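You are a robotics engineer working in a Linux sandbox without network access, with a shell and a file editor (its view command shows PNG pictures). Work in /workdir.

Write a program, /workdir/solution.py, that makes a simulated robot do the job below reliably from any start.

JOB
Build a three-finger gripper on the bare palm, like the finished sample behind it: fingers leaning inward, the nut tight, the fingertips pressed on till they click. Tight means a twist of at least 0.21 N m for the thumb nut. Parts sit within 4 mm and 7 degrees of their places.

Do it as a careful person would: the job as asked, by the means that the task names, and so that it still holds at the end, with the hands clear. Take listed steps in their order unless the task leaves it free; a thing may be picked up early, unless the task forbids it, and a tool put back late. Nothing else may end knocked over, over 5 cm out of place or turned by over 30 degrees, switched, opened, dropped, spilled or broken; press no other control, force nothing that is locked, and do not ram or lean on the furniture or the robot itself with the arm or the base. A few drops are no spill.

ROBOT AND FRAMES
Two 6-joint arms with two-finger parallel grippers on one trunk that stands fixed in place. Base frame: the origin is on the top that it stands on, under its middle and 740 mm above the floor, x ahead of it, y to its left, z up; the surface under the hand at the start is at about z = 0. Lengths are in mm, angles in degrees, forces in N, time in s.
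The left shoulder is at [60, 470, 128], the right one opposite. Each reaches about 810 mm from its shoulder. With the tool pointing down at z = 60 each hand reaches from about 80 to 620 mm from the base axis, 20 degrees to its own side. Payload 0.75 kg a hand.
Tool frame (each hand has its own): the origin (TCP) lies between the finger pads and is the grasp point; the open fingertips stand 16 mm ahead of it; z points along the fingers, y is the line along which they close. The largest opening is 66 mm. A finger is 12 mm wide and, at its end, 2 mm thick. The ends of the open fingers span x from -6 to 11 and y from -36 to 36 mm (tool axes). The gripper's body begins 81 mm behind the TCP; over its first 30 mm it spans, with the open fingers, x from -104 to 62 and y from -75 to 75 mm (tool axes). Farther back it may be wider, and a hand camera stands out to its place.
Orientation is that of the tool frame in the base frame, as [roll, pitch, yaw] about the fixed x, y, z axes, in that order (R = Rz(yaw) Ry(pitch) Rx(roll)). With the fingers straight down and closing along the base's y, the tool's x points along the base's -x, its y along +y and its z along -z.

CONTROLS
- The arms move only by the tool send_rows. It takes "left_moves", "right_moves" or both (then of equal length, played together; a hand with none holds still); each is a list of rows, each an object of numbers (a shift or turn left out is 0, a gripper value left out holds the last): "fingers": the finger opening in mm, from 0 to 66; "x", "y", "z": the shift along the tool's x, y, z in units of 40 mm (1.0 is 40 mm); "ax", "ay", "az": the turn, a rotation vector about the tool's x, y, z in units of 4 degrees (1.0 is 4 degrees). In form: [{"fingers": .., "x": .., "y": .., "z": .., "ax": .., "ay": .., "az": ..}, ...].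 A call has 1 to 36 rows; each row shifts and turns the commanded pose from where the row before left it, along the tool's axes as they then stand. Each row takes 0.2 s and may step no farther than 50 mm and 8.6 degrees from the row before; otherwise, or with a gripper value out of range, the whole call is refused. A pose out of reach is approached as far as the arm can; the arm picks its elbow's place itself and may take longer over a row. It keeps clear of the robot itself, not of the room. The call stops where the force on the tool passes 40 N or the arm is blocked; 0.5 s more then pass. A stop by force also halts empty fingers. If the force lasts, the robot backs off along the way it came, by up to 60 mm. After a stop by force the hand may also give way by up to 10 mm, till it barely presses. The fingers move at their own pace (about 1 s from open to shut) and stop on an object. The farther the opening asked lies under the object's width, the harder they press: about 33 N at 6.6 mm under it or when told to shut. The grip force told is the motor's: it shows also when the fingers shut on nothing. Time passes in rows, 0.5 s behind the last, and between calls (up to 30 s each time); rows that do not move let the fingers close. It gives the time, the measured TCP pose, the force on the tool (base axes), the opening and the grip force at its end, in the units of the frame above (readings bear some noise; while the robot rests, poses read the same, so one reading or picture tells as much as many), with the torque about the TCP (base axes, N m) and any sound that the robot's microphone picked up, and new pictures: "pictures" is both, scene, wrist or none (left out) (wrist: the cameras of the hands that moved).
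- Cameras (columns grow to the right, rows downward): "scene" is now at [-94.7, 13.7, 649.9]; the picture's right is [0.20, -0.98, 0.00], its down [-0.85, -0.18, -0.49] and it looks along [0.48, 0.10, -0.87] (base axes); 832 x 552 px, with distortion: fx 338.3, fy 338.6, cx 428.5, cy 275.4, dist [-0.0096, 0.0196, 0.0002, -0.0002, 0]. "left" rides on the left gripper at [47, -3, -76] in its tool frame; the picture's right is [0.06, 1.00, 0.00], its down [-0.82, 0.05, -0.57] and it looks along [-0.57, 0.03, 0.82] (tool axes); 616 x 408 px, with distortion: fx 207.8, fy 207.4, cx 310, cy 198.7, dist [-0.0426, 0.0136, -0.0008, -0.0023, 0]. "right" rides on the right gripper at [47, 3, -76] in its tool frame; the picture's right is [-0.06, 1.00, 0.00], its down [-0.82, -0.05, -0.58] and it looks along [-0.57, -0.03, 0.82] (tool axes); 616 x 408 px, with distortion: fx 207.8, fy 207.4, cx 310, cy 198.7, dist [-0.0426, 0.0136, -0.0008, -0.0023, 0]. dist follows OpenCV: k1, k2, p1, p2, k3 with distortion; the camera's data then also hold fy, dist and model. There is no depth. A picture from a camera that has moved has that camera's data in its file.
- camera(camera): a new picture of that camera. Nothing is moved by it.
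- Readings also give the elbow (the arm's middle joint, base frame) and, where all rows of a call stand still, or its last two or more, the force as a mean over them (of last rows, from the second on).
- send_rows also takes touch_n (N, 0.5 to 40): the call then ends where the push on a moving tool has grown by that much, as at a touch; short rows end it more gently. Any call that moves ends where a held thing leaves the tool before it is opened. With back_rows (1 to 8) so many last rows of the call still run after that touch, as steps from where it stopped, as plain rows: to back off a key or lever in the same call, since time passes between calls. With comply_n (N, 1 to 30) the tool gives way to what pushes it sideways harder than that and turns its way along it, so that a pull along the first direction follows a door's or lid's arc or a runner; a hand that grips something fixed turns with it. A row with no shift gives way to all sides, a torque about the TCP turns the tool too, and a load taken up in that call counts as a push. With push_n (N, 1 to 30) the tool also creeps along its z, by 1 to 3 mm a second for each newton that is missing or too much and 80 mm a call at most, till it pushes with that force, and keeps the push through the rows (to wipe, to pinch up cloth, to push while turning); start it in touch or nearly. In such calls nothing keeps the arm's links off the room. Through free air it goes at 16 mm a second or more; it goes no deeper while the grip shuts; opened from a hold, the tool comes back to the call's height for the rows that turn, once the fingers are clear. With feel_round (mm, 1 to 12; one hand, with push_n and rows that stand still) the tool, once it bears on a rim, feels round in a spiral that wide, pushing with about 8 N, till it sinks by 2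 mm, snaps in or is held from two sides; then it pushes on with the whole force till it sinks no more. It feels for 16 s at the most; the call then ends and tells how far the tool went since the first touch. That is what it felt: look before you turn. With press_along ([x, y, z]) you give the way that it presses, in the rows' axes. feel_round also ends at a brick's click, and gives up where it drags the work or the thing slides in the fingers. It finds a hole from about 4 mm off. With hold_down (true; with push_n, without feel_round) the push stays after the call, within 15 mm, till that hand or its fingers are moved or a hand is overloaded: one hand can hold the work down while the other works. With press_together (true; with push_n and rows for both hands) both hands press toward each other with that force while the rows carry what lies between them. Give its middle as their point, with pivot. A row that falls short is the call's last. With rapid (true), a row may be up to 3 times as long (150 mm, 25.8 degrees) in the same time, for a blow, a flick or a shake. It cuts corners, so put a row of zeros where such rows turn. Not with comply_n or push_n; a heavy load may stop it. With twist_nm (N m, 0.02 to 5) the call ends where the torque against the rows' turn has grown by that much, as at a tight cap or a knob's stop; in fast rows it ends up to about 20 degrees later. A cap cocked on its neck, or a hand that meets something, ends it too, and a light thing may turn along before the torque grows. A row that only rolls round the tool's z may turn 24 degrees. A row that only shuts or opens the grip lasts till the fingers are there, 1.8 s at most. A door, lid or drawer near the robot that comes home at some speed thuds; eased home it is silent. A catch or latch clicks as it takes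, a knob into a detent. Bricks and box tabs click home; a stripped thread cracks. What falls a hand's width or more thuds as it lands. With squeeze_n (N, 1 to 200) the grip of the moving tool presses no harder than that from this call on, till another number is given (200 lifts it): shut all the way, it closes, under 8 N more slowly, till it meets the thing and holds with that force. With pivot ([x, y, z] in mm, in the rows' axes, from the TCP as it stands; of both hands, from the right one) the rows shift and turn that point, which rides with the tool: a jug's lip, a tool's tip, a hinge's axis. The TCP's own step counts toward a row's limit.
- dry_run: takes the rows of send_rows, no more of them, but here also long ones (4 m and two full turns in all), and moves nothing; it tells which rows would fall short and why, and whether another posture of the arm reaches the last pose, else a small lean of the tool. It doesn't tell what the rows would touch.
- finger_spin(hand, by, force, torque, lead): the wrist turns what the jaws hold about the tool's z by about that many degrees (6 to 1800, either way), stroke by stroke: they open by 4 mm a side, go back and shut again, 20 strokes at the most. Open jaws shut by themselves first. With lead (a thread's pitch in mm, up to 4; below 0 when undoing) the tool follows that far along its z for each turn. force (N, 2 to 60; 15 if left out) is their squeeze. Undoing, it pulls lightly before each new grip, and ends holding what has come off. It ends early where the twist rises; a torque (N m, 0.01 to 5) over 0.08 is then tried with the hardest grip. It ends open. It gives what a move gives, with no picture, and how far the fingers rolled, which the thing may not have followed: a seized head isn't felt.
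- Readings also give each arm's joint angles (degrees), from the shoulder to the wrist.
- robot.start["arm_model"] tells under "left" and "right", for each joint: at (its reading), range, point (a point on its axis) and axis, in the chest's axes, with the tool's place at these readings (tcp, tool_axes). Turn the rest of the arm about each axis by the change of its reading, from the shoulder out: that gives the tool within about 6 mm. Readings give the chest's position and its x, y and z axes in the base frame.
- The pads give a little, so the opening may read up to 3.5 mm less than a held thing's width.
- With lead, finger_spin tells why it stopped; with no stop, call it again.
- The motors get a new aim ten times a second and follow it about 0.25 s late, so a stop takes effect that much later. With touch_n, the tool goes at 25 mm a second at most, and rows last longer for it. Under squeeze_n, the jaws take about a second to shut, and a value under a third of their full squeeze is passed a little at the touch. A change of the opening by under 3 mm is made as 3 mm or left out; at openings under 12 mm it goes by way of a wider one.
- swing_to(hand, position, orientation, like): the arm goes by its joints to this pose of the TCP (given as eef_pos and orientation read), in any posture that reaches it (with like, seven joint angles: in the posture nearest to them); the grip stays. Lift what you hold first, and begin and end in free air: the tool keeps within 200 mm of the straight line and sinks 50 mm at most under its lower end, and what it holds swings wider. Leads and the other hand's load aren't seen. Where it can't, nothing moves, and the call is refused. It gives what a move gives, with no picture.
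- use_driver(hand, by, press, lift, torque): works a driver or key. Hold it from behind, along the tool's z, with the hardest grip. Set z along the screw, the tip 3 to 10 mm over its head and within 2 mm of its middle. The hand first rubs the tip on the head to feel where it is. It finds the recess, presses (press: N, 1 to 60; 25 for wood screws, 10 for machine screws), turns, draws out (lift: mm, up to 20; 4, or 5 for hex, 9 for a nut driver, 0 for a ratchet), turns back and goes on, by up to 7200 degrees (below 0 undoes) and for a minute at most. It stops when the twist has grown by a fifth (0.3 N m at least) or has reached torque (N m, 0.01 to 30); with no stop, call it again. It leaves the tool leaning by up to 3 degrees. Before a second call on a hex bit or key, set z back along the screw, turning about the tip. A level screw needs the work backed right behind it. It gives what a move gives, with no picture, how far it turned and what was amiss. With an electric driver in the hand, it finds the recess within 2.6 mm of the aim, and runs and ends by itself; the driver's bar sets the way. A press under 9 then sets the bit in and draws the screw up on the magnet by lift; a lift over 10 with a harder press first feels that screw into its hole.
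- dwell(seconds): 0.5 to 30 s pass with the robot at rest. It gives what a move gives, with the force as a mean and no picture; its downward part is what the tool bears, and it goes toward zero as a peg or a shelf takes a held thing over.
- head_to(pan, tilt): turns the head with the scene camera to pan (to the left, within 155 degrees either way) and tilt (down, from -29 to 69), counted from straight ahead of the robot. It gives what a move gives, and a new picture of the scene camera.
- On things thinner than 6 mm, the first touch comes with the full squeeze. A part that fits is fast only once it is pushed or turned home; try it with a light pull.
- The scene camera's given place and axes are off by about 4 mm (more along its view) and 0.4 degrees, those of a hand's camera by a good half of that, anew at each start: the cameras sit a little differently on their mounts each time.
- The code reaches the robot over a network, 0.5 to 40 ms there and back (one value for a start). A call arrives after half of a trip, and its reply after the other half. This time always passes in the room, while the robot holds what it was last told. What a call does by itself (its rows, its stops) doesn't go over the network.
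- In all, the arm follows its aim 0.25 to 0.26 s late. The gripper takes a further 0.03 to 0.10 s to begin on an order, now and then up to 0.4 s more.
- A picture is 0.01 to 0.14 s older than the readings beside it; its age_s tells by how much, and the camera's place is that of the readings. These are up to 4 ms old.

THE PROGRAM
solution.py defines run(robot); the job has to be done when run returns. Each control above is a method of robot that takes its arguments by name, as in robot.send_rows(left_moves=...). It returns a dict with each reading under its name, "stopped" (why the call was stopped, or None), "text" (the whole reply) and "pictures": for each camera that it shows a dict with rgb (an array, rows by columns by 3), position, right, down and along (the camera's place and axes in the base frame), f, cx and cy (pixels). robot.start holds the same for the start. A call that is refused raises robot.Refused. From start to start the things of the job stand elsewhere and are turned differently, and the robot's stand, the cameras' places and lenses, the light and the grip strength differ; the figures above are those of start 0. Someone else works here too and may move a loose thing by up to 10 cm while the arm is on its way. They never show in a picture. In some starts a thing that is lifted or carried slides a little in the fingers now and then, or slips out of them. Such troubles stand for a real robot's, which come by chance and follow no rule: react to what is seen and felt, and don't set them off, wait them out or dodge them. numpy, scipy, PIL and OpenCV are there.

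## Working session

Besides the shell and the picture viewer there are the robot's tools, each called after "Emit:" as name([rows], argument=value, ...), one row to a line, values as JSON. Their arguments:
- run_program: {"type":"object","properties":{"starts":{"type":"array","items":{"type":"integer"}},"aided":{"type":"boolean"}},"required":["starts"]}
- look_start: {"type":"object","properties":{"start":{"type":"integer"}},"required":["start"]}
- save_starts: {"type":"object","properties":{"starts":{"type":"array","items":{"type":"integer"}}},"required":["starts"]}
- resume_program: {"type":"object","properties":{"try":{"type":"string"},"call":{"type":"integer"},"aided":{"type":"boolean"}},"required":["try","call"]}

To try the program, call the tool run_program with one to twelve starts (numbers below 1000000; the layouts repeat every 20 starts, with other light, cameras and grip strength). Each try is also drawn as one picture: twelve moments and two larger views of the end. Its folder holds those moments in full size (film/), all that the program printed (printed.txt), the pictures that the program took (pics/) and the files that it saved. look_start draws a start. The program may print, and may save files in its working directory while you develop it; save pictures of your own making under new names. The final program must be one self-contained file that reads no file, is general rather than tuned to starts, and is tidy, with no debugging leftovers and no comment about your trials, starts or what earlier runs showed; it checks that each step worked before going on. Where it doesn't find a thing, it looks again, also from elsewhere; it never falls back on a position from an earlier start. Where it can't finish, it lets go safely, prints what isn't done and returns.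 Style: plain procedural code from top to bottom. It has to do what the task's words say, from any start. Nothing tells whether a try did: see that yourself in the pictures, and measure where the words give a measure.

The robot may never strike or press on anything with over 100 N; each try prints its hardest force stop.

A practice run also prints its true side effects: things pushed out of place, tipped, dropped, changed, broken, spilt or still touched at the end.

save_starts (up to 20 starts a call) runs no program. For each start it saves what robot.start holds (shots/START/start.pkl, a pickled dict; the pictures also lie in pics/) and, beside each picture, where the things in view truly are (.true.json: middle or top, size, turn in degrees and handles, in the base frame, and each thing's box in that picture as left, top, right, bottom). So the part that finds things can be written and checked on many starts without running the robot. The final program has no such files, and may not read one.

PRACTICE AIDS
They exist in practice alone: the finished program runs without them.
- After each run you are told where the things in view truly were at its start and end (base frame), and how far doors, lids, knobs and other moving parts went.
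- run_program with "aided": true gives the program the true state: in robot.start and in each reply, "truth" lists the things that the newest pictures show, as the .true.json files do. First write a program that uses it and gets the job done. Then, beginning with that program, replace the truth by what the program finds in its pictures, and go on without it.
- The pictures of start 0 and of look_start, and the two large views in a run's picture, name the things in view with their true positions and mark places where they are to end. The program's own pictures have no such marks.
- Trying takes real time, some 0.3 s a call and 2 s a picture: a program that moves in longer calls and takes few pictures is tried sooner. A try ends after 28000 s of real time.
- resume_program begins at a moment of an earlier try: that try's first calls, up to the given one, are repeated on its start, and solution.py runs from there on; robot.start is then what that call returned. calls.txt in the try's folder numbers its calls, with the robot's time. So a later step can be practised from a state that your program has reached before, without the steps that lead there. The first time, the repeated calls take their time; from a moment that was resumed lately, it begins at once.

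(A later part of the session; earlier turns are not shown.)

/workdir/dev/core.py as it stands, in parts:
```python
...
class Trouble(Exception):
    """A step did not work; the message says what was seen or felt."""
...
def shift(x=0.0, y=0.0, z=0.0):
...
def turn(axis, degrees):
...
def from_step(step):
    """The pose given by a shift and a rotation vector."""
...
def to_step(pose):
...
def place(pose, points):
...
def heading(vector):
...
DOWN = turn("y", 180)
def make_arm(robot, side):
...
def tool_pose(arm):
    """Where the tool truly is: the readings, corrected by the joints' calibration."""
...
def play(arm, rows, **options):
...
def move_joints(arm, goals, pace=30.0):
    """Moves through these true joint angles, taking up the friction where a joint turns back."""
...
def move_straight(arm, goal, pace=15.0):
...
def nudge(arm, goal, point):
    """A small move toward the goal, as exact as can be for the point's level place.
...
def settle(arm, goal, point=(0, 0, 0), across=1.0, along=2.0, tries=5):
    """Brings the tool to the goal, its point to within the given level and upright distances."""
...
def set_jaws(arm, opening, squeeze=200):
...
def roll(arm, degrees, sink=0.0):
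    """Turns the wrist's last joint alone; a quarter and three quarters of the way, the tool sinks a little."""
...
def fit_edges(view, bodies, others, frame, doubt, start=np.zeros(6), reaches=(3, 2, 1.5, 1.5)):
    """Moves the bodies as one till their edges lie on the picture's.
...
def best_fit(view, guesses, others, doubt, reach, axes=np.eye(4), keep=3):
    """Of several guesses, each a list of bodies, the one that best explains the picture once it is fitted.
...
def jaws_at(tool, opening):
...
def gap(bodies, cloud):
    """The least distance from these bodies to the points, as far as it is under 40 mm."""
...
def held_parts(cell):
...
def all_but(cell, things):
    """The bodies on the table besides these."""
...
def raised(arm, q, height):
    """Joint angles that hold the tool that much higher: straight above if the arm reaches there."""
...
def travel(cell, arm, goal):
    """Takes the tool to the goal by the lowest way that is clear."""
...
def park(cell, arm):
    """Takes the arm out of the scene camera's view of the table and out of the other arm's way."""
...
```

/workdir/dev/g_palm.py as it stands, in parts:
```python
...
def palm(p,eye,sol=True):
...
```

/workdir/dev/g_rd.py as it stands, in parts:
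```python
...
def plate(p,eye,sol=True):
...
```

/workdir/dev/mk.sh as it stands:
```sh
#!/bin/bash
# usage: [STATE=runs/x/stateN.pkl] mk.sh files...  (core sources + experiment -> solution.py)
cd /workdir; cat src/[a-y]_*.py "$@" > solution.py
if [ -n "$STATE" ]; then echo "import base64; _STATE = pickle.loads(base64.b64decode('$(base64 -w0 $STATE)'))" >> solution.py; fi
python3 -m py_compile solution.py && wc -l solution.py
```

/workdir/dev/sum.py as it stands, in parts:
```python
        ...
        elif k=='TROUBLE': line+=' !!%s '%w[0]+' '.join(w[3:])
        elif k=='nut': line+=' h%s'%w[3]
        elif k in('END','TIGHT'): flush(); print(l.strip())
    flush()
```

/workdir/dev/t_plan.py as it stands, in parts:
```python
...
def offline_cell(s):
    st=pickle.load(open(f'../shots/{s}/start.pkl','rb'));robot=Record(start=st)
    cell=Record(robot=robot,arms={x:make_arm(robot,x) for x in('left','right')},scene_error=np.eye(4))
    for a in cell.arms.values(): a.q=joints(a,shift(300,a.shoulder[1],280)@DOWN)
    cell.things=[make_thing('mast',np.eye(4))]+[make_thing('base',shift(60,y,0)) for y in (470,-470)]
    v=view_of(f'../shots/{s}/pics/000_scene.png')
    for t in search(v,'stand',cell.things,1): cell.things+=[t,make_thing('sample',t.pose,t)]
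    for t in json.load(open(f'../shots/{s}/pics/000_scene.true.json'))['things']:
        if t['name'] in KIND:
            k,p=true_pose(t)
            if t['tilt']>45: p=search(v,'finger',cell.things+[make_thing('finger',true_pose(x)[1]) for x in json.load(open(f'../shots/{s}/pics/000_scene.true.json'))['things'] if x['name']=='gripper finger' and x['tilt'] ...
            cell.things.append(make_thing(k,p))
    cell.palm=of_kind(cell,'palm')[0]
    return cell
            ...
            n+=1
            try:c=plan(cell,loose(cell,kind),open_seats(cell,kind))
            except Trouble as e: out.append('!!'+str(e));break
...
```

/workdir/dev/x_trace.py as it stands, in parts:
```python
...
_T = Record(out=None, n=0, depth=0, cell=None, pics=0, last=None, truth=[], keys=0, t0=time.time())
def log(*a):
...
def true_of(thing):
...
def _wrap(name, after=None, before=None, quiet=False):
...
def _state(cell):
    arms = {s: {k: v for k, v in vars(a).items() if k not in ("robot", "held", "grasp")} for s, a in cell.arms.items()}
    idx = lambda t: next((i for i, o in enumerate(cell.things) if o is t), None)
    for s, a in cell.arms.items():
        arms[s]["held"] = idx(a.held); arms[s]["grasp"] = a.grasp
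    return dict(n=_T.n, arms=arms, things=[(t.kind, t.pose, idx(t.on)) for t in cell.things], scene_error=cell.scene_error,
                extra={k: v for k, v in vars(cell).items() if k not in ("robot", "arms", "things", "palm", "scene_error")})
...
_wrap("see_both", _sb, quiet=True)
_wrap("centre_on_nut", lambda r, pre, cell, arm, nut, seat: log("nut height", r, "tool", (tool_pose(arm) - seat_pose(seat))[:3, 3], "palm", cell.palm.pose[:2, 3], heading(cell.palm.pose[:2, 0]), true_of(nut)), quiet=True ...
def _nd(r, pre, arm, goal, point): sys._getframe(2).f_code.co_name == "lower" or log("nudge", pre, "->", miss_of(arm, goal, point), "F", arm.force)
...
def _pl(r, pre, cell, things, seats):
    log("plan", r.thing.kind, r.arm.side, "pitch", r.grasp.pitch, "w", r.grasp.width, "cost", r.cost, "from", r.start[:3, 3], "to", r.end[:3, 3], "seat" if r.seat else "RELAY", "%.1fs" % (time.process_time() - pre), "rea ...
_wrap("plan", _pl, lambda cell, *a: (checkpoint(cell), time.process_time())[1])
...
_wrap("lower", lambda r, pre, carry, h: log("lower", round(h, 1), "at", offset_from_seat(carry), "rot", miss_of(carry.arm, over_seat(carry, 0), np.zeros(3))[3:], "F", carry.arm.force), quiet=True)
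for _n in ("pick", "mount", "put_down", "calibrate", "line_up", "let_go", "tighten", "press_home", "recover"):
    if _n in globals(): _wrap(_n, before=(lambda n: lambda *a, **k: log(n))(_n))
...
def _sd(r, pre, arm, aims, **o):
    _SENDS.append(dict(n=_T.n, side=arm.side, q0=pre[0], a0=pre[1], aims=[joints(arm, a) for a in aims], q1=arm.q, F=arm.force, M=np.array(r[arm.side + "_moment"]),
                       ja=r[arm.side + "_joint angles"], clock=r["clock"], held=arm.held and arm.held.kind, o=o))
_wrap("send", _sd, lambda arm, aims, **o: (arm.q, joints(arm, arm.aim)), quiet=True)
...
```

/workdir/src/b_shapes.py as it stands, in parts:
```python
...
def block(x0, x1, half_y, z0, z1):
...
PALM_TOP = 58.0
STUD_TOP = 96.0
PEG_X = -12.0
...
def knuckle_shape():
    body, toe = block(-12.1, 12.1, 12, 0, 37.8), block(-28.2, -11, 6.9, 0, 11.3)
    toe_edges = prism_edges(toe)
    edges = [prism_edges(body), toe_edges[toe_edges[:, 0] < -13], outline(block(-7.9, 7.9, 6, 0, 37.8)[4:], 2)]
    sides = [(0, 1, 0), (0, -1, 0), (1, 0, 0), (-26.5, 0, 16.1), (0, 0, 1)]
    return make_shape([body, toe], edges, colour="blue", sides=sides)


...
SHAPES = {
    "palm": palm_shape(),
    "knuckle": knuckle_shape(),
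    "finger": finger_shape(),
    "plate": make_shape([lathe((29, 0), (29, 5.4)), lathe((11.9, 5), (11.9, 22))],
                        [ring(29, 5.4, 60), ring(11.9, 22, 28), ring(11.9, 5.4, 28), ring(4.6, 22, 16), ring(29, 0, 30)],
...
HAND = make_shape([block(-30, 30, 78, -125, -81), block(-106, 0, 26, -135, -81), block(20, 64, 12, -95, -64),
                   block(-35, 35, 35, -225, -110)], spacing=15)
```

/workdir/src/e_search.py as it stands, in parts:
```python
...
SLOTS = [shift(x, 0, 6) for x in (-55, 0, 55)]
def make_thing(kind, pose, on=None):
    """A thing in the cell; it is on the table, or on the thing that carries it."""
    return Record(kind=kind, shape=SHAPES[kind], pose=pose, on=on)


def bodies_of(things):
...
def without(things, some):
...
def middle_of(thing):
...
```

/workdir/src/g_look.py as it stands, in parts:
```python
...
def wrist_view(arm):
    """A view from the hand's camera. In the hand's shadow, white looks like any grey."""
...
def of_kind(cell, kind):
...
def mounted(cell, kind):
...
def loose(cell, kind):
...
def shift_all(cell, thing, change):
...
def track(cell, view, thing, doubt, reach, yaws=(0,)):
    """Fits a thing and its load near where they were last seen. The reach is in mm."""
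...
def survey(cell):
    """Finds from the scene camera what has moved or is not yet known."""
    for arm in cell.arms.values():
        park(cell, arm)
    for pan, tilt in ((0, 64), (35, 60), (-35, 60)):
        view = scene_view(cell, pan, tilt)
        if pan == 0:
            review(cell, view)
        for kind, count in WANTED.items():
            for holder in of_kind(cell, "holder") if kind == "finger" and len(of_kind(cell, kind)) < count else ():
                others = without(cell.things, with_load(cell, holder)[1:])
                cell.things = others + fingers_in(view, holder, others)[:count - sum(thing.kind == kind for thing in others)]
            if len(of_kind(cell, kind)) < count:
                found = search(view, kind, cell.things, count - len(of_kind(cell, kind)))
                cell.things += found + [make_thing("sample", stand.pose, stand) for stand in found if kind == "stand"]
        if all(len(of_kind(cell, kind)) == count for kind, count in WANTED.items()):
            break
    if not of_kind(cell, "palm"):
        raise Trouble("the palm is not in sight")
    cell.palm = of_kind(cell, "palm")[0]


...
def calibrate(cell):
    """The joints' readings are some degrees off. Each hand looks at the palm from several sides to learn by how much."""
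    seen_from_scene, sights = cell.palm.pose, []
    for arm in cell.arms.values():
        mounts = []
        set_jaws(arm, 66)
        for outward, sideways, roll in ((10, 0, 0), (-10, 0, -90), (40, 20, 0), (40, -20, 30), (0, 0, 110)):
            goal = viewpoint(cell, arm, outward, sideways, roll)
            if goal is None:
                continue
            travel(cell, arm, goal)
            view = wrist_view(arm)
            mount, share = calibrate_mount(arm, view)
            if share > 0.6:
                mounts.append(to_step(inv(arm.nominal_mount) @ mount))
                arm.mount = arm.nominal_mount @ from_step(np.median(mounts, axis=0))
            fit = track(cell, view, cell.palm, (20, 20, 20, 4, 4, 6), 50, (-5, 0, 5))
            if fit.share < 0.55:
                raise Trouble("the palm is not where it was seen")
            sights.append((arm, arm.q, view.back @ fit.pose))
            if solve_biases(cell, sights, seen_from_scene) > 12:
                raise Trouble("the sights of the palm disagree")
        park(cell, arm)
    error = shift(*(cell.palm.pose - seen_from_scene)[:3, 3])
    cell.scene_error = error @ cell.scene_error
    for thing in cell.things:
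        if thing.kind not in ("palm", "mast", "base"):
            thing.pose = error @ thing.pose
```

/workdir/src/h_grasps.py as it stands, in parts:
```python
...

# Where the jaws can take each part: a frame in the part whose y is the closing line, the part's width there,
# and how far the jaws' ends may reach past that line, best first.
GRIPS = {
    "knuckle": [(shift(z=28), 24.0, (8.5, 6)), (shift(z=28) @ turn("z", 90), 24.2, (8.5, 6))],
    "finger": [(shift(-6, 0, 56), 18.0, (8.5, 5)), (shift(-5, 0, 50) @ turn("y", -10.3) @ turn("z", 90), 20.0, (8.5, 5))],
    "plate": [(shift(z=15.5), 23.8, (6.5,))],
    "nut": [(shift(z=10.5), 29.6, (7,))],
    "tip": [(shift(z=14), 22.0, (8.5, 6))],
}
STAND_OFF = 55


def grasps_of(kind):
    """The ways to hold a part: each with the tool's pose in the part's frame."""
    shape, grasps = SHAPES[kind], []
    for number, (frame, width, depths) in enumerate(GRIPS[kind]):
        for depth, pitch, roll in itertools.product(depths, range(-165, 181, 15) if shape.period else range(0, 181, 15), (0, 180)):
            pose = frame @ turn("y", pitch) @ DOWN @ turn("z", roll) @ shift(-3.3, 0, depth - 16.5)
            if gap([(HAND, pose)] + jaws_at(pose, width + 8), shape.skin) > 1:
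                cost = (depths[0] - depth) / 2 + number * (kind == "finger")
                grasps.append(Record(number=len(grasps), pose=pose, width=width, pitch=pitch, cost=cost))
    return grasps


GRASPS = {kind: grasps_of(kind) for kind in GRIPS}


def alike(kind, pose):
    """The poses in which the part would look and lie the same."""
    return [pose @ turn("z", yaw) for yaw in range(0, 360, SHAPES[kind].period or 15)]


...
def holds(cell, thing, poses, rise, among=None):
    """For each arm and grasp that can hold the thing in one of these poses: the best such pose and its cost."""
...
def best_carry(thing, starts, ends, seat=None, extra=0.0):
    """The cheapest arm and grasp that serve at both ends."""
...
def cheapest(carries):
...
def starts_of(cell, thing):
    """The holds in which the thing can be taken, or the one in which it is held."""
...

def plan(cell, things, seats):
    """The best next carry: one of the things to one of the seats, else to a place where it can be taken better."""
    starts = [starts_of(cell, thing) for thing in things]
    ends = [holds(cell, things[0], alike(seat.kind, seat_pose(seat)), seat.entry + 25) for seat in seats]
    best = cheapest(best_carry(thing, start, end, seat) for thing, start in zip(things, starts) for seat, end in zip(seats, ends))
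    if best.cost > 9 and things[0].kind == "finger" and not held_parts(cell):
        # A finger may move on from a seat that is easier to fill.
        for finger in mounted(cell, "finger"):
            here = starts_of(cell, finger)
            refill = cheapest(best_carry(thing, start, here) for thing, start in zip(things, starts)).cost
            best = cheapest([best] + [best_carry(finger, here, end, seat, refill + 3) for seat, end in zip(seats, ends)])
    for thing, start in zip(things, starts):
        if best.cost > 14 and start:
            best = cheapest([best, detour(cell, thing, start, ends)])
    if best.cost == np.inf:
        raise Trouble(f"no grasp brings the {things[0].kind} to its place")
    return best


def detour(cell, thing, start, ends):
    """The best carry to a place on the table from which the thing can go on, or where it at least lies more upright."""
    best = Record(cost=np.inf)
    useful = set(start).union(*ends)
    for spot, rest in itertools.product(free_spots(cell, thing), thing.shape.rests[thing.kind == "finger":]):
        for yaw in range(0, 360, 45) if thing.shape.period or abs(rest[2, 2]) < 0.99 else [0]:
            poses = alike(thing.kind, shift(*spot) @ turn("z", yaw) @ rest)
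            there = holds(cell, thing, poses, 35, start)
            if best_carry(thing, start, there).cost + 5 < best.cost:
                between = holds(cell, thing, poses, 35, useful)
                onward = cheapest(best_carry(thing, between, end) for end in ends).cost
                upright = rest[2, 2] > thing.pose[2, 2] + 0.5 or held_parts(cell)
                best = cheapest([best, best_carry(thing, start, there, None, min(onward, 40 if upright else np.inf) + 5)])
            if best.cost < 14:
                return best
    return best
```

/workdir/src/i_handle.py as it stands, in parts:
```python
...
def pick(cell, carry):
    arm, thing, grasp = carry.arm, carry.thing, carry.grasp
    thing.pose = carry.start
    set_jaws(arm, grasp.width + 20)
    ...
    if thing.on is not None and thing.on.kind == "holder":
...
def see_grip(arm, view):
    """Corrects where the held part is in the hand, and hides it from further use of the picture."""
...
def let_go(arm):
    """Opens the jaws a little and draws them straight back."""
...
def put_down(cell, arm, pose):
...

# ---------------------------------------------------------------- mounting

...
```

View /tmp/a.png

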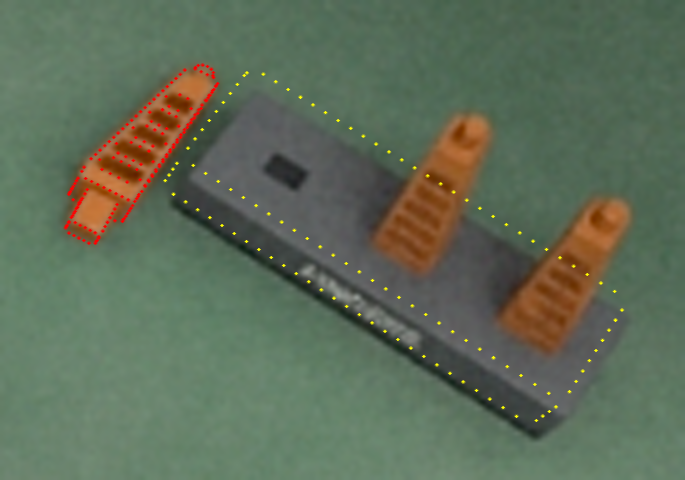

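```bash
cd /workdir; python3 - <<'E'
s=open('src/h_grasps.py').read()
a=s.index('# Where the jaws can take'); b=s.index('def alike')
s=s[:a]+'''# Where the jaws can take each part: a frame in the part whose y is the closing line, the part's width there,
# how far the jaws' ends may reach past that line (best first), and how much worse that place is than the best.
GRIPS = {
    "knuckle": [(shift(z=28), 24.0, (8.5, 6), 0), (shift(z=28) @ turn("z", 90), 24.2, (8.5, 6), 0)],
    "finger": [(shift(-6, 0, 56), 18.0, (8.5, 5), 0),
               (shift(-5, 0, 50) @ turn("y", -10.3) @ turn("z", 90), 20.0, (8.5, 5), 1),
               (shift(z=23) @ turn("z", 90), 24.4, (5,), 6)],
    "plate": [(shift(z=15.5), 23.8, (6.5,), 0)],
    "nut": [(shift(z=10.5), 29.6, (7,), 0)],
    "tip": [(shift(z=14), 22.0, (8.5, 6), 0)],
}
STAND_OFF = 55


def grasps_of(kind):
    """The ways to hold a part: each with the tool's pose in the part's frame."""
    shape, grasps = SHAPES[kind], []
    for frame, width, depths, cost in GRIPS[kind]:
        for depth, pitch, flip in itertools.product(depths, range(-165 if shape.period else 0, 181, 15), (0, 180)):
            pose = frame @ turn("y", pitch) @ DOWN @ turn("z", flip) @ shift(-3.3, 0, depth - 16.5)
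            if gap([(HAND, pose)] + jaws_at(pose, width + 8), shape.skin) > 1:
                grasps.append(Record(number=len(grasps), pose=pose, width=width, pitch=pitch, cost=cost + (depths[0] - depth) / 2))
    return grasps


GRASPS = {kind: grasps_of(kind) for kind in GRIPS}


'''+s[b:]
a=s.index('def plan('); b=s.index('def detour')
s=s[:a]+'''def ends_at(cell, thing, seat):
    return holds(cell, thing, alike(seat.kind, seat_pose(seat)), seat.entry + 25)


def plan(cell, things, seats):
    """The best next carry: one of the things to one of the seats, else to a place where it can be taken better."""
    starts = [(thing, starts_of(cell, thing)) for thing in things]
    ends = [(seat, ends_at(cell, things[0], seat)) for seat in seats]
    best = cheapest(best_carry(thing, start, end, seat) for thing, start in starts for seat, end in ends)
    if best.cost > 9 and things[0].kind == "finger":
        best = cheapest([best, *finger_detours(cell, starts, ends)])
    for thing, start in starts:
        if best.cost > 14 and start:
            best = cheapest([best, detour(cell, thing, start, [end for _, end in ends])])
    if best.cost == np.inf:
        raise Trouble(f"no grasp brings the {things[0].kind} to its place")
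    return best


def finger_detours(cell, starts, ends):
    """A finger can move on from a seat that is easier to fill, and one that lies can be stood in the holder."""
    for finger in () if held_parts(cell) else mounted(cell, "finger"):
        here = starts_of(cell, finger)
        refill = cheapest(best_carry(thing, start, here) for thing, start in starts).cost
        yield from (best_carry(finger, here, end, seat, refill + 3) for seat, end in ends)
    for thing, start in starts:
        for seat in open_slots(cell) if thing.on is None else ():
            yield best_carry(thing, start, ends_at(cell, thing, seat), seat, 8)


'''+s[b:]
s=s.replace("    useful = set(start).union(*ends)\n","    useful = set().union(*ends)\n")
s=s.replace("                between = holds(cell, thing, poses, 35, useful)\n","                between = holds(cell, thing, poses, 35, useful) if useful else {}\n")
open('src/h_grasps.py','w').write(s)

s=open('src/i_handle.py').read()
a=s.index('# ---------------------------------------------------------------- mounting')
s=s[:a]
s=s.replace("    arm, thing, grasp = carry.arm, carry.thing, carry.grasp\n","    arm, thing, grasp = cell.arms[carry.side], carry.thing, carry.grasp\n")
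open('src/i_handle.py','w').write(s.rstrip()+"\n")
E
cat > src/g_seats.py <<'E'


# ---------------------------------------------------------------- seats

def make_seats(cell, kind, places):
    """Those of the places that are free. Each is a host, a pose in it, and the height at which a part enters."""
    seats = [Record(kind=kind, host=host, offset=offset, entry=entry) for host, offset, entry in places]
    parts = [part for part in of_kind(cell, kind) if part.on]
    return [seat for seat in seats if all(norm((part.pose - seat_pose(seat))[:3, 3]) > 15 for part in parts)]


def seat_pose(seat):
    return seat.host.pose @ seat.offset


def open_seats(cell, kind):
    """The free seats of the gripper for that kind of part."""
    places = {"knuckle": [(cell.palm, turn("z", yaw) @ shift(48.5, 0, PALM_TOP - 12), 12) for yaw in (0, 120, 240)],
              "plate": [(cell.palm, shift(z=PALM_TOP), STUD_TOP - PALM_TOP)],
              "nut": [(cell.palm, shift(z=PALM_TOP + 22), STUD_TOP - PALM_TOP - 22)],
              "finger": [(knuckle, shift(z=20), 18) for knuckle in mounted(cell, "knuckle")],
              "tip": [(finger, shift(PEG_X, 0, 89), 9) for finger in mounted(cell, "finger")]}
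    return make_seats(cell, kind, places[kind])


def open_slots(cell):
    return make_seats(cell, "finger", [(holder, slot @ turn("z", way), 18)
                                       for holder in of_kind(cell, "holder") for slot in SLOTS for way in (0, 180)])
E
cat > src/j_mount.py <<'E'


# ---------------------------------------------------------------- mounting

def see_host(cell, view, host):
    """Corrects the pose of what stands on the table under the host, and of the host on it."""
    root = host
    while root.on:
        root = root.on
    fit = track(cell, view, root, (3, 3, 2, 1, 1, 2), 5)
    for reach, yaws in ((8, range(-9, 10, 3)), (40, range(-32, 33, 4))):
        if fit.share < 0.65:
            fit = max(fit, track(cell, view, root, (reach, reach, 2, 1, 1, 3), reach, yaws), key=lambda fit: fit.share)
    if fit.share < 0.45:
        raise Trouble(f"the {root.kind} is not where it was seen")
    shift_all(cell, root, fit.change)
    fit = fit_edges(view, bodies_of([host]), all_but(cell, [host]), shift(*middle_of(host)), (0.7, 0.7, 0.5, 0.4, 0.4, 1))
    if fit.share > 0.5:
        shift_all(cell, host, fit.change)


def over_seat(carry, height):
    """The tool's pose that holds the part in line with its seat, that high over it."""
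    return shift(*carry.aside, height) @ seat_pose(carry.seat) @ carry.spin @ inv(carry.arm.grip)


def offset_from_seat(carry):
    return (tool_pose(carry.arm) @ carry.arm.grip - seat_pose(carry.seat))[:3, 3]


def see_both(cell, carry):
    view = wrist_view(carry.arm)
    see_grip(carry.arm, view)
    see_host(cell, view, carry.seat.host)


def lower(carry, height):
    nudge(carry.arm, over_seat(carry, height), carry.arm.grip[:3, 3])
    return offset_from_seat(carry)[2]


def line_up(cell, carry, aside):
    """Brings the held part down to just over its seat in steady steps, which the joints follow best."""
    arm, entry = carry.arm, carry.seat.entry
    carry.aside = aside
    if offset_from_seat(carry)[2] < entry + 20:
        move_straight(arm, shift(z=entry + 26 - offset_from_seat(carry)[2]) @ tool_pose(arm), 8)
    see_both(cell, carry)
    move_straight(arm, over_seat(carry, entry + 26))
    move_straight(arm, over_seat(carry, entry + 17))
    for _ in range(3):
        if offset_from_seat(carry)[2] > entry + 10:
            lower(carry, max(entry + 7, offset_from_seat(carry)[2] - 6))
    see_both(cell, carry)
    lower(carry, entry + 3)
    if norm(offset_from_seat(carry)[:2] - aside) > 0.8:
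        lower(carry, min(offset_from_seat(carry)[2], entry + 3) - 1)


def enter(cell, carry, depth):
    """Lowers the held part that far into or onto its seat.

    On the rim it is shifted under a light push; if that fails, it is lifted and lined up anew, at last a little aside.
    The height at which it met the rim tells how far the camera misjudges its distance.
    """
    arm, entry, misjudged = carry.arm, carry.seat.entry, np.zeros(2)
    for aside in ((0, 0), (0, 0), (0, 0), (1, 0), (-0.5, 0.9), (-0.5, -0.9), (-1, 0), (0.5, -0.9), (0.5, 0.9)):
        line_up(cell, carry, misjudged + aside)
        free, touches = min(arm.force[2], 3), 0
        for _ in range(8):
            push = arm.force[2] - free
            touches += push > 4
            if push > 14 or touches > 3:
                break
            if lower(carry, offset_from_seat(carry)[2] - np.clip(4.5 - 0.7 * push, -1, 4.5)) < entry - depth:
                return
        ray = tool_pose(arm)[:3, :3] @ (arm.grip[:3, 3] - arm.mount[:3, 3])
        misjudged = 0.7 * np.clip(offset_from_seat(carry)[2] - entry, -3, 3) * ray[:2] / min(ray[2], -0.6 * norm(ray))
    raise Trouble(f"the {carry.seat.kind} does not go in")


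def sink(carry):
    """Lowers a part that has entered till it bears on its seat."""
    for _ in range(10):
        height = lower(carry, max(offset_from_seat(carry)[2] - 6, -4))
        if height < 0 or carry.arm.force[2] > (6 if height < 2 else 14):
            break


def press_on(cell, carry):
    """Pushes the held tip onto its peg till it clicks."""
    arm = carry.arm
    line_up(cell, carry, np.zeros(2))
    arm.clicked = False
    for _ in range(14):
        lower(carry, offset_from_seat(carry)[2] - 4)
        if arm.clicked or arm.force[2] > 28:
            break
    carry.thing.fast = arm.clicked


def check_seated(cell, arm, thing, seat):
    """Makes sure from a picture that the part sits in its seat; only then does it count as mounted."""
    view = wrist_view(arm)
    see_host(cell, view, seat.host)
    height = np.clip((thing.pose - seat_pose(seat))[2, 3], 0, seat.entry)
    yaw = heading((inv(seat_pose(seat)) @ thing.pose)[:2, 0]) * (thing.shape.period == 0)
    released, thing.pose = thing.pose, seat_pose(seat) @ shift(z=height) @ turn("z", yaw)
    fit = track(cell, view, thing, (0.5, 0.5, 2.5, 1, 1, 2), 3)
    if fit.share < 0.5:
        thing.pose = released
        fit = track(cell, view, thing, (3, 3, 3, 4, 4, 4), 8)
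    thing.pose = fit.pose
    off = to_step(inv(seat_pose(seat) @ turn("z", yaw)) @ thing.pose)
    if fit.share < 0.4 or norm(off[:2]) > 3.5 or off[2] > (12 if thing.kind == "nut" else 3.2) or norm(off[3:5]) > 5:
        raise Trouble(f"the {thing.kind} is {norm(off[:3]):.1f} mm and {norm(off[3:5]):.0f} degrees off its seat")
    thing.pose, thing.on = seat_pose(seat) @ from_step(off * [0.5, 0.5, 0, 0, 0, 0.5]), seat.host


def mount(cell, carry):
    arm, seat = cell.arms[carry.side], carry.seat
    carry.arm, carry.spin, carry.aside = arm, inv(seat_pose(seat)) @ carry.end, np.zeros(2)
    travel(cell, arm, over_seat(carry, seat.entry + 26))
    if seat.kind == "tip":
        press_on(cell, carry)
    elif seat.kind == "nut":
        enter(cell, carry, 4)
    else:
        enter(cell, carry, 5)
        sink(carry)
    check_seated(cell, arm, let_go(arm), seat)


# ---------------------------------------------------------------- the nut

PITCH = 1.5
SWEEP = 140
TIGHT = 0.21


def over_stud(cell, arm, height):
    """The tool's pose, pointing down, with its last joint at zero, that high over the nut's seat."""
    spot = place(cell.palm.pose, (0, 0, PALM_TOP + 22 + height))
    return shift(*spot) @ turn("z", heading(spot - arm.shoulder)) @ DOWN


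def see_nut(cell, arm, nut):
    """How high over its seat the nut is on the stud."""
    view, seat = wrist_view(arm), shift(z=PALM_TOP + 22)
    see_host(cell, view, cell.palm)
    guesses = [[(nut.shape, cell.palm.pose @ seat @ shift(z=height))] for height in range(0, 16, 3)]
    fit = best_fit(view, guesses, all_but(cell, [nut]), (0.3, 0.3, 2, 0.5, 0.5, 1), 2)
    if fit.share < 0.4 or fit.cover < 0.5:
        nut.on = None
        raise Trouble("the nut is not on the stud")
    height = (fit.pose - cell.palm.pose @ seat)[2, 3]
    nut.pose = cell.palm.pose @ seat @ shift(z=height)
    return height


def centre_on_nut(cell, arm, nut):
    """Sets the open jaws round the nut, with the wrist's last axis on the stud's. Returns the nut's height."""
    move_straight(arm, over_stud(cell, arm, 56), 8)
    height = see_nut(cell, arm, nut)
    move_straight(arm, over_stud(cell, arm, height + 44))
    move_straight(arm, over_stud(cell, arm, height + 33))
    nudge(arm, over_stud(cell, arm, height + 26), np.zeros(3))
    nudge(arm, over_stud(cell, arm, height + 20), np.zeros(3))
    settle(arm, over_stud(cell, arm, height + 19), across=1.0, along=4, tries=2)
    return height


def stroke(arm):
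    """Turns the nut on with a light grip, which slips once it bears on the plate. Returns whether it did."""
    roll(arm, -SWEEP - arm.q[5] - 6)
    roll(arm, 6)
    free = arm.twist
    set_jaws(arm, 0, squeeze=15)
    if not 24 < arm.opening < 32:
        raise Trouble(f"the jaws shut to {arm.opening:.0f} mm on the nut")
    roll(arm, 2 * SWEEP, sink=1.4 * PITCH * SWEEP / 180)
    bears = arm.twist - free > 0.07
    set_jaws(arm, 42)
    return bears


def wrench(arm):
    """Turns the nut on with the hardest grip, a little at a time. Returns the most twist that it took."""
    roll(arm, -arm.q[5] - 6)
    roll(arm, 6)
    free, twists = arm.twist, []
    set_jaws(arm, 0)
    for _ in range(14):
        roll(arm, 4)
        twists.append(arm.twist - free)
        if min(twists[-2:]) > 1.3 * TIGHT and len(twists) > 1:
            break
    set_jaws(arm, 42)
    return max(min(pair) for pair in zip(twists, twists[1:]))


def tighten(cell, nut):
    """Runs the nut down its thread and tightens it."""
    arm = min(cell.arms.values(), key=lambda arm: norm(arm.shoulder - nut.pose[:3, 3]))
    clear_for(cell, arm)
    set_jaws(arm, 42)
    travel(cell, arm, over_stud(cell, arm, 56))
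    for _ in range(8):
        centre_on_nut(cell, arm, nut)
        twist = wrench(arm) if any(stroke(arm) for _ in range(3)) else 0.0
        roll(arm, -arm.q[5])
        if twist > 1.1 * TIGHT:
            move_straight(arm, over_stud(cell, arm, 56), 8)
            nut.fast = see_nut(cell, arm, nut) < 3
            if nut.fast:
                return
    raise Trouble("the nut does not get tight")
E
cat > src/k_job.py <<'E'


# ---------------------------------------------------------------- the job

ORDER = ("knuckle", "plate", "nut", "finger", "tip")
MOST_STEPS = 45
MOST_TROUBLES = 12


def make_cell(robot):
    cell = Record(robot=robot, arms={side: make_arm(robot, side) for side in ("left", "right")}, scene_error=np.eye(4))
    cell.things = [make_thing("mast", np.eye(4))] + [make_thing("base", shift(*arm.shoulder[:2])) for arm in cell.arms.values()]
    cell.palm, cell.calibrated = None, False
    return cell


def clear_for(cell, arm):
    for other in without(cell.arms.values(), [arm]):
        park(cell, other)


def carry_one(cell, kind):
    """Mounts one part of that kind, or brings one nearer to being mounted. Fingers that lie need the most room and go first."""
    things = held_parts(cell) or [thing for thing in loose(cell, kind) if kind == "finger" and not thing.on] or loose(cell, kind)
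    if not things:
        raise Trouble(f"no loose {kind} is in sight")
    carry = plan(cell, things, open_seats(cell, things[0].kind))
    arm = cell.arms[carry.side]
    clear_for(cell, arm)
    if not arm.held:
        pick(cell, carry)
    if carry.seat:
        mount(cell, carry)
    else:
        put_down(cell, arm, carry.end)


def next_step(cell):
    """Does the first thing that is not yet done. Returns False when there is none."""
    for kind in ORDER:
        if open_seats(cell, kind):
            carry_one(cell, kind)
            return True
        for thing in mounted(cell, kind):
            if kind == "nut" and not thing.fast:
                tighten(cell, thing)
                return True
    return False


def back_off(cell):
    """Gets both hands away from the work after a trouble; what is still held stays held."""
    for arm in cell.arms.values():
        play(arm, [{}])
        if arm.held and arm.opening < arm.grasp.width - 6:
            cell.things, arm.held = without(cell.things, [arm.held]), None
        if not arm.held and arm.opening < 60:
            set_jaws(arm, max(arm.opening + 8, 30))
        if tool_pose(arm)[2, 3] < 230:
            move_joints(arm, [raised(arm, arm.q + arm.bias, 45)], 8)


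def run(robot):
    cell, troubles, upset = make_cell(robot), 0, True
    for _ in range(MOST_STEPS):
        try:
            if upset:
                back_off(cell)
                survey(cell)
                upset = False
            if not cell.calibrated:
                calibrate(cell)
            if not next_step(cell):
                break
        except (Trouble, robot.Refused) as trouble:
            print("Trouble:", trouble)
            troubles, upset = troubles + 1, True
            if troubles > MOST_TROUBLES:
                break
    for arm in cell.arms.values():
        park(cell, arm)
E
python3 - <<'E'
def sub(f,a,b,n=1):
    s=open(f).read(); assert s.count(a)>=1,(f,a); open(f,'w').write(s.replace(a,b) if n==0 else s.replace(a,b,n))
sub('/workdir/src/e_search.py','''    """A thing in the cell; it is on the table, or on the thing that carries it."""
    return Record(kind=kind, shape=SHAPES[kind], pose=pose, on=on)''','''    """A thing in the cell: on the table or on the thing that carries it, and fast once screwed or pressed home."""
    return Record(kind=kind, shape=SHAPES[kind], pose=pose, on=on, fast=False)''')
sub('/workdir/src/g_look.py','''            thing.pose = error @ thing.pose
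''','''            thing.pose = error @ thing.pose
    cell.calibrated = True
''')
sub('/workdir/src/b_shapes.py','''    body, toe = block(-12.1, 12.1, 12, 0, 37.8), block(-28.2, -11, 6.9, 0, 11.3)''','''    body, toe = block(-12.1, 12.1, 12, 0, 37.8), block(-28.2, -11, 6.9, 0, 11.3)''')
s=open('/workdir/dev/x_trace.py').read()
s=s.replace('r.arm.side','r.side')
a=s.index('_wrap("centre_on_nut"'); b=s.index('\n',a)
s=s[:a]+'''_wrap("see_nut", lambda r, pre, cell, arm, nut: log("nut height", r, "palm", cell.palm.pose[:2, 3], heading(cell.palm.pose[:2, 0]), true_of(nut) and true_of(nut)["centre"]), quiet=True)
_wrap("roll", lambda r, pre, arm, d, sink=0: log("roll", d, "twist", "%.3f" % arm.twist, "q6", arm.q[5], "open", arm.opening, "F", arm.force, "off", (tool_pose(arm) - over_stud(_T.cell, arm, 0))[:3, 3]), quiet=True)
_wrap("make_cell", lambda r, pre, robot: setattr(_T, "cell", r), quiet=True)
_wrap("wrench", lambda r, pre, arm: log("TIGHT", r))'''+s[b:]
s=s.replace('"tighten", "press_home", "recover"','"tighten", "press_home", "back_off"')
s=s.replace('''F=arm.force, M=np.array(r[arm.side + "_moment"]),
                       ja=r[arm.side + "_joint angles"], clock=r["clock"], held''','F=arm.force, held')
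s=s.replace("things=[(t.kind, t.pose, idx(t.on)) for t in cell.things]","things=[(t.kind, t.pose, idx(t.on)) for t in cell.things], fast=[t.fast for t in cell.things]")
s=s.replace('''    cell.palm = of_kind(cell, "palm")[0]
    return cell''','''    for t, f in zip(cell.things, st["fast"]): t.fast = f
    cell.palm = of_kind(cell, "palm")[0]; _T.cell = cell
    return cell''')
open('/workdir/dev/x_trace.py','w').write(s)
s=open('/workdir/dev/t_plan.py').read()
s=s.replace("c=plan(cell,loose(cell,kind),open_seats","c=plan(cell,[t for t in loose(cell,kind) if kind=='finger' and not t.on] or loose(cell,kind),open_seats")
s=s.replace("    cell.palm=of_kind","    for f in of_kind(cell,'finger'):\n        if f.pose[2,2]>.9: f.on=of_kind(cell,'holder')[0]\n        else: f.pose=shift(*(np.array([318,-156])-place(f.pose,(-3.5,0,49))[:2]))@f.pose\n    cell.palm=of_kind")
open('/workdir/dev/t_plan.py','w').write(s)
E
dev/core.sh; cd dev; export OMP_NUM_THREADS=1 OPENBLAS_NUM_THREADS=1; (timeout 500 python3 t_plan.py 7 18 > /tmp/p1.txt 2>&1 &  timeout 500 python3 t_plan.py 6 > /tmp/p2.txt 2>&1; wait); cat /tmp/p1.txt /tmp/p2.txt | cut -c1-220
```

```text
{'knuckle': 156, 'finger': 240, 'plate': 11, 'nut': 26, 'tip': 52}
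7 23s kL0:1 kL0:1 kL0:3 pL15:1 nL0:1 fR0:1 fR-15:5 fL0^:5 fR0:1 tR15:3 tR15:3 tR30:5
18 24s kL0:1 kL0:1 kL0:2 pL0:0 nL0:1 fR15:1 fL0^:5 fR15:1 fL0^:5 fR15:1 tR15:2 tL0:3 tR30:5
{'knuckle': 156, 'finger': 240, 'plate': 11, 'nut': 26, 'tip': 52}
6 39s kR0:0 kR0:1 kL0:2 pL0:0 nL0:1 fR90~:31 fR45:15 fR0:1 fR0:1 tR0:1 tR0:1 tR0:2
```

```bash
cd /workdir; ls runs/015_start17/f0[4-5]*grip.jpg runs/015_start14/f0[4-7]*grip.jpg | head -20; python3 dev/mont.py runs/015_start17/f047*grip.jpg runs/015_start17/f110*grip.jpg runs/015_start14/f047*grip.jpg runs/015_start14/f076*grip.jpg runs/015_start2/f079*grip.jpg runs/015_start2/f155*grip.jpg -c 3 -s 1 -g 0.8 -o /tmp/a.png
```

```text
runs/015_start14/f040_013_grip.jpg
runs/015_start14/f042_014_grip.jpg
runs/015_start14/f047_016_grip.jpg
runs/015_start14/f068_022_grip.jpg
runs/015_start14/f072_023_grip.jpg
runs/015_start14/f076_025_grip.jpg
runs/015_start17/f040_013_grip.jpg
runs/015_start17/f042_014_grip.jpg
runs/015_start17/f047_016_grip.jpg
runs/015_start17/f053_018_grip.jpg
runs/015_start17/f058_020_grip.jpg
```

View /tmp/a.png

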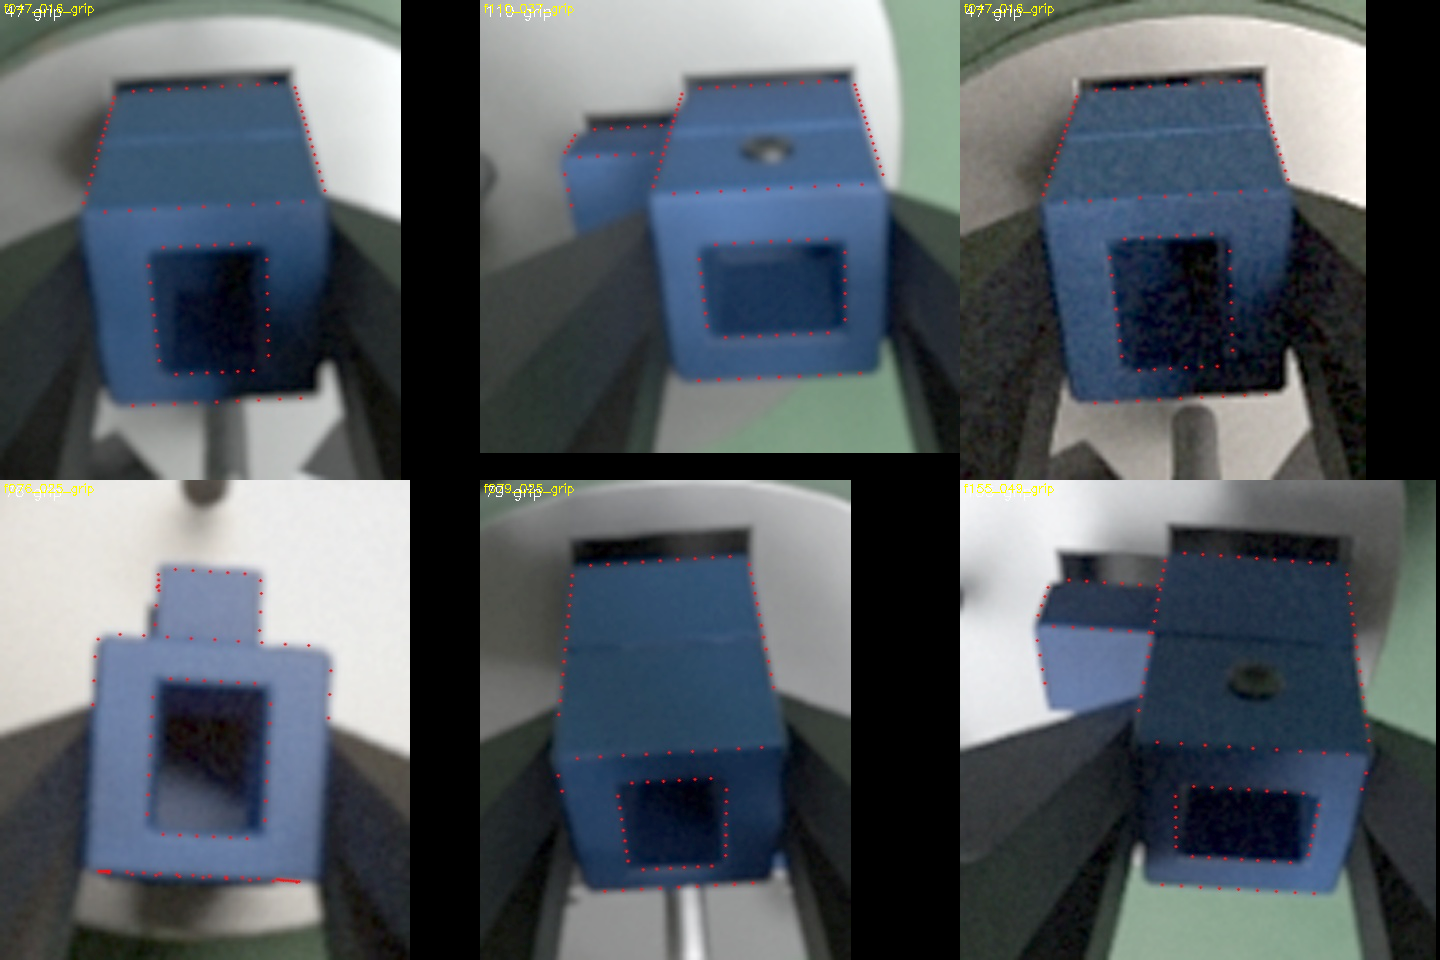

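```bash
cd /workdir; sed -i 's/body, toe = block(-12.1, 12.1, 12, 0, 37.8), block(-28.2, -11, 6.9, 0, 11.3)/body, toe = block(-11.85, 11.85, 11.8, 0.2, 37.8), block(-27.9, -11, 6.8, 0.2, 11.3)/; s/outline(block(-7.9, 7.9, 6, 0, 37.8)/outline(block(-7.8, 7.8, 5.9, 0, 37.8)/' src/b_shapes.py; python3 - <<'E'
s=open('/workdir/dev/sum.py').read()
s=s.replace("        elif k=='nut': line+=' h%s'%w[3]\n","        elif k=='nut': line+=' h%s'%w[3]\n        elif k=='roll' and w[2] in('280','4'): line+=' ~%.2f'%float(w[4])\n        elif k=='TIGHT': line+=' T%s'%w[2]\n").replace("('END','TIGHT')","('END','WATCHDOG')")
open('/workdir/dev/sum.py','w').write(s)
E
dev/mk.sh dev/x_trace.py; python3 -m pyflakes solution.py 2>/dev/null | head
```

```text
1653 solution.py
```

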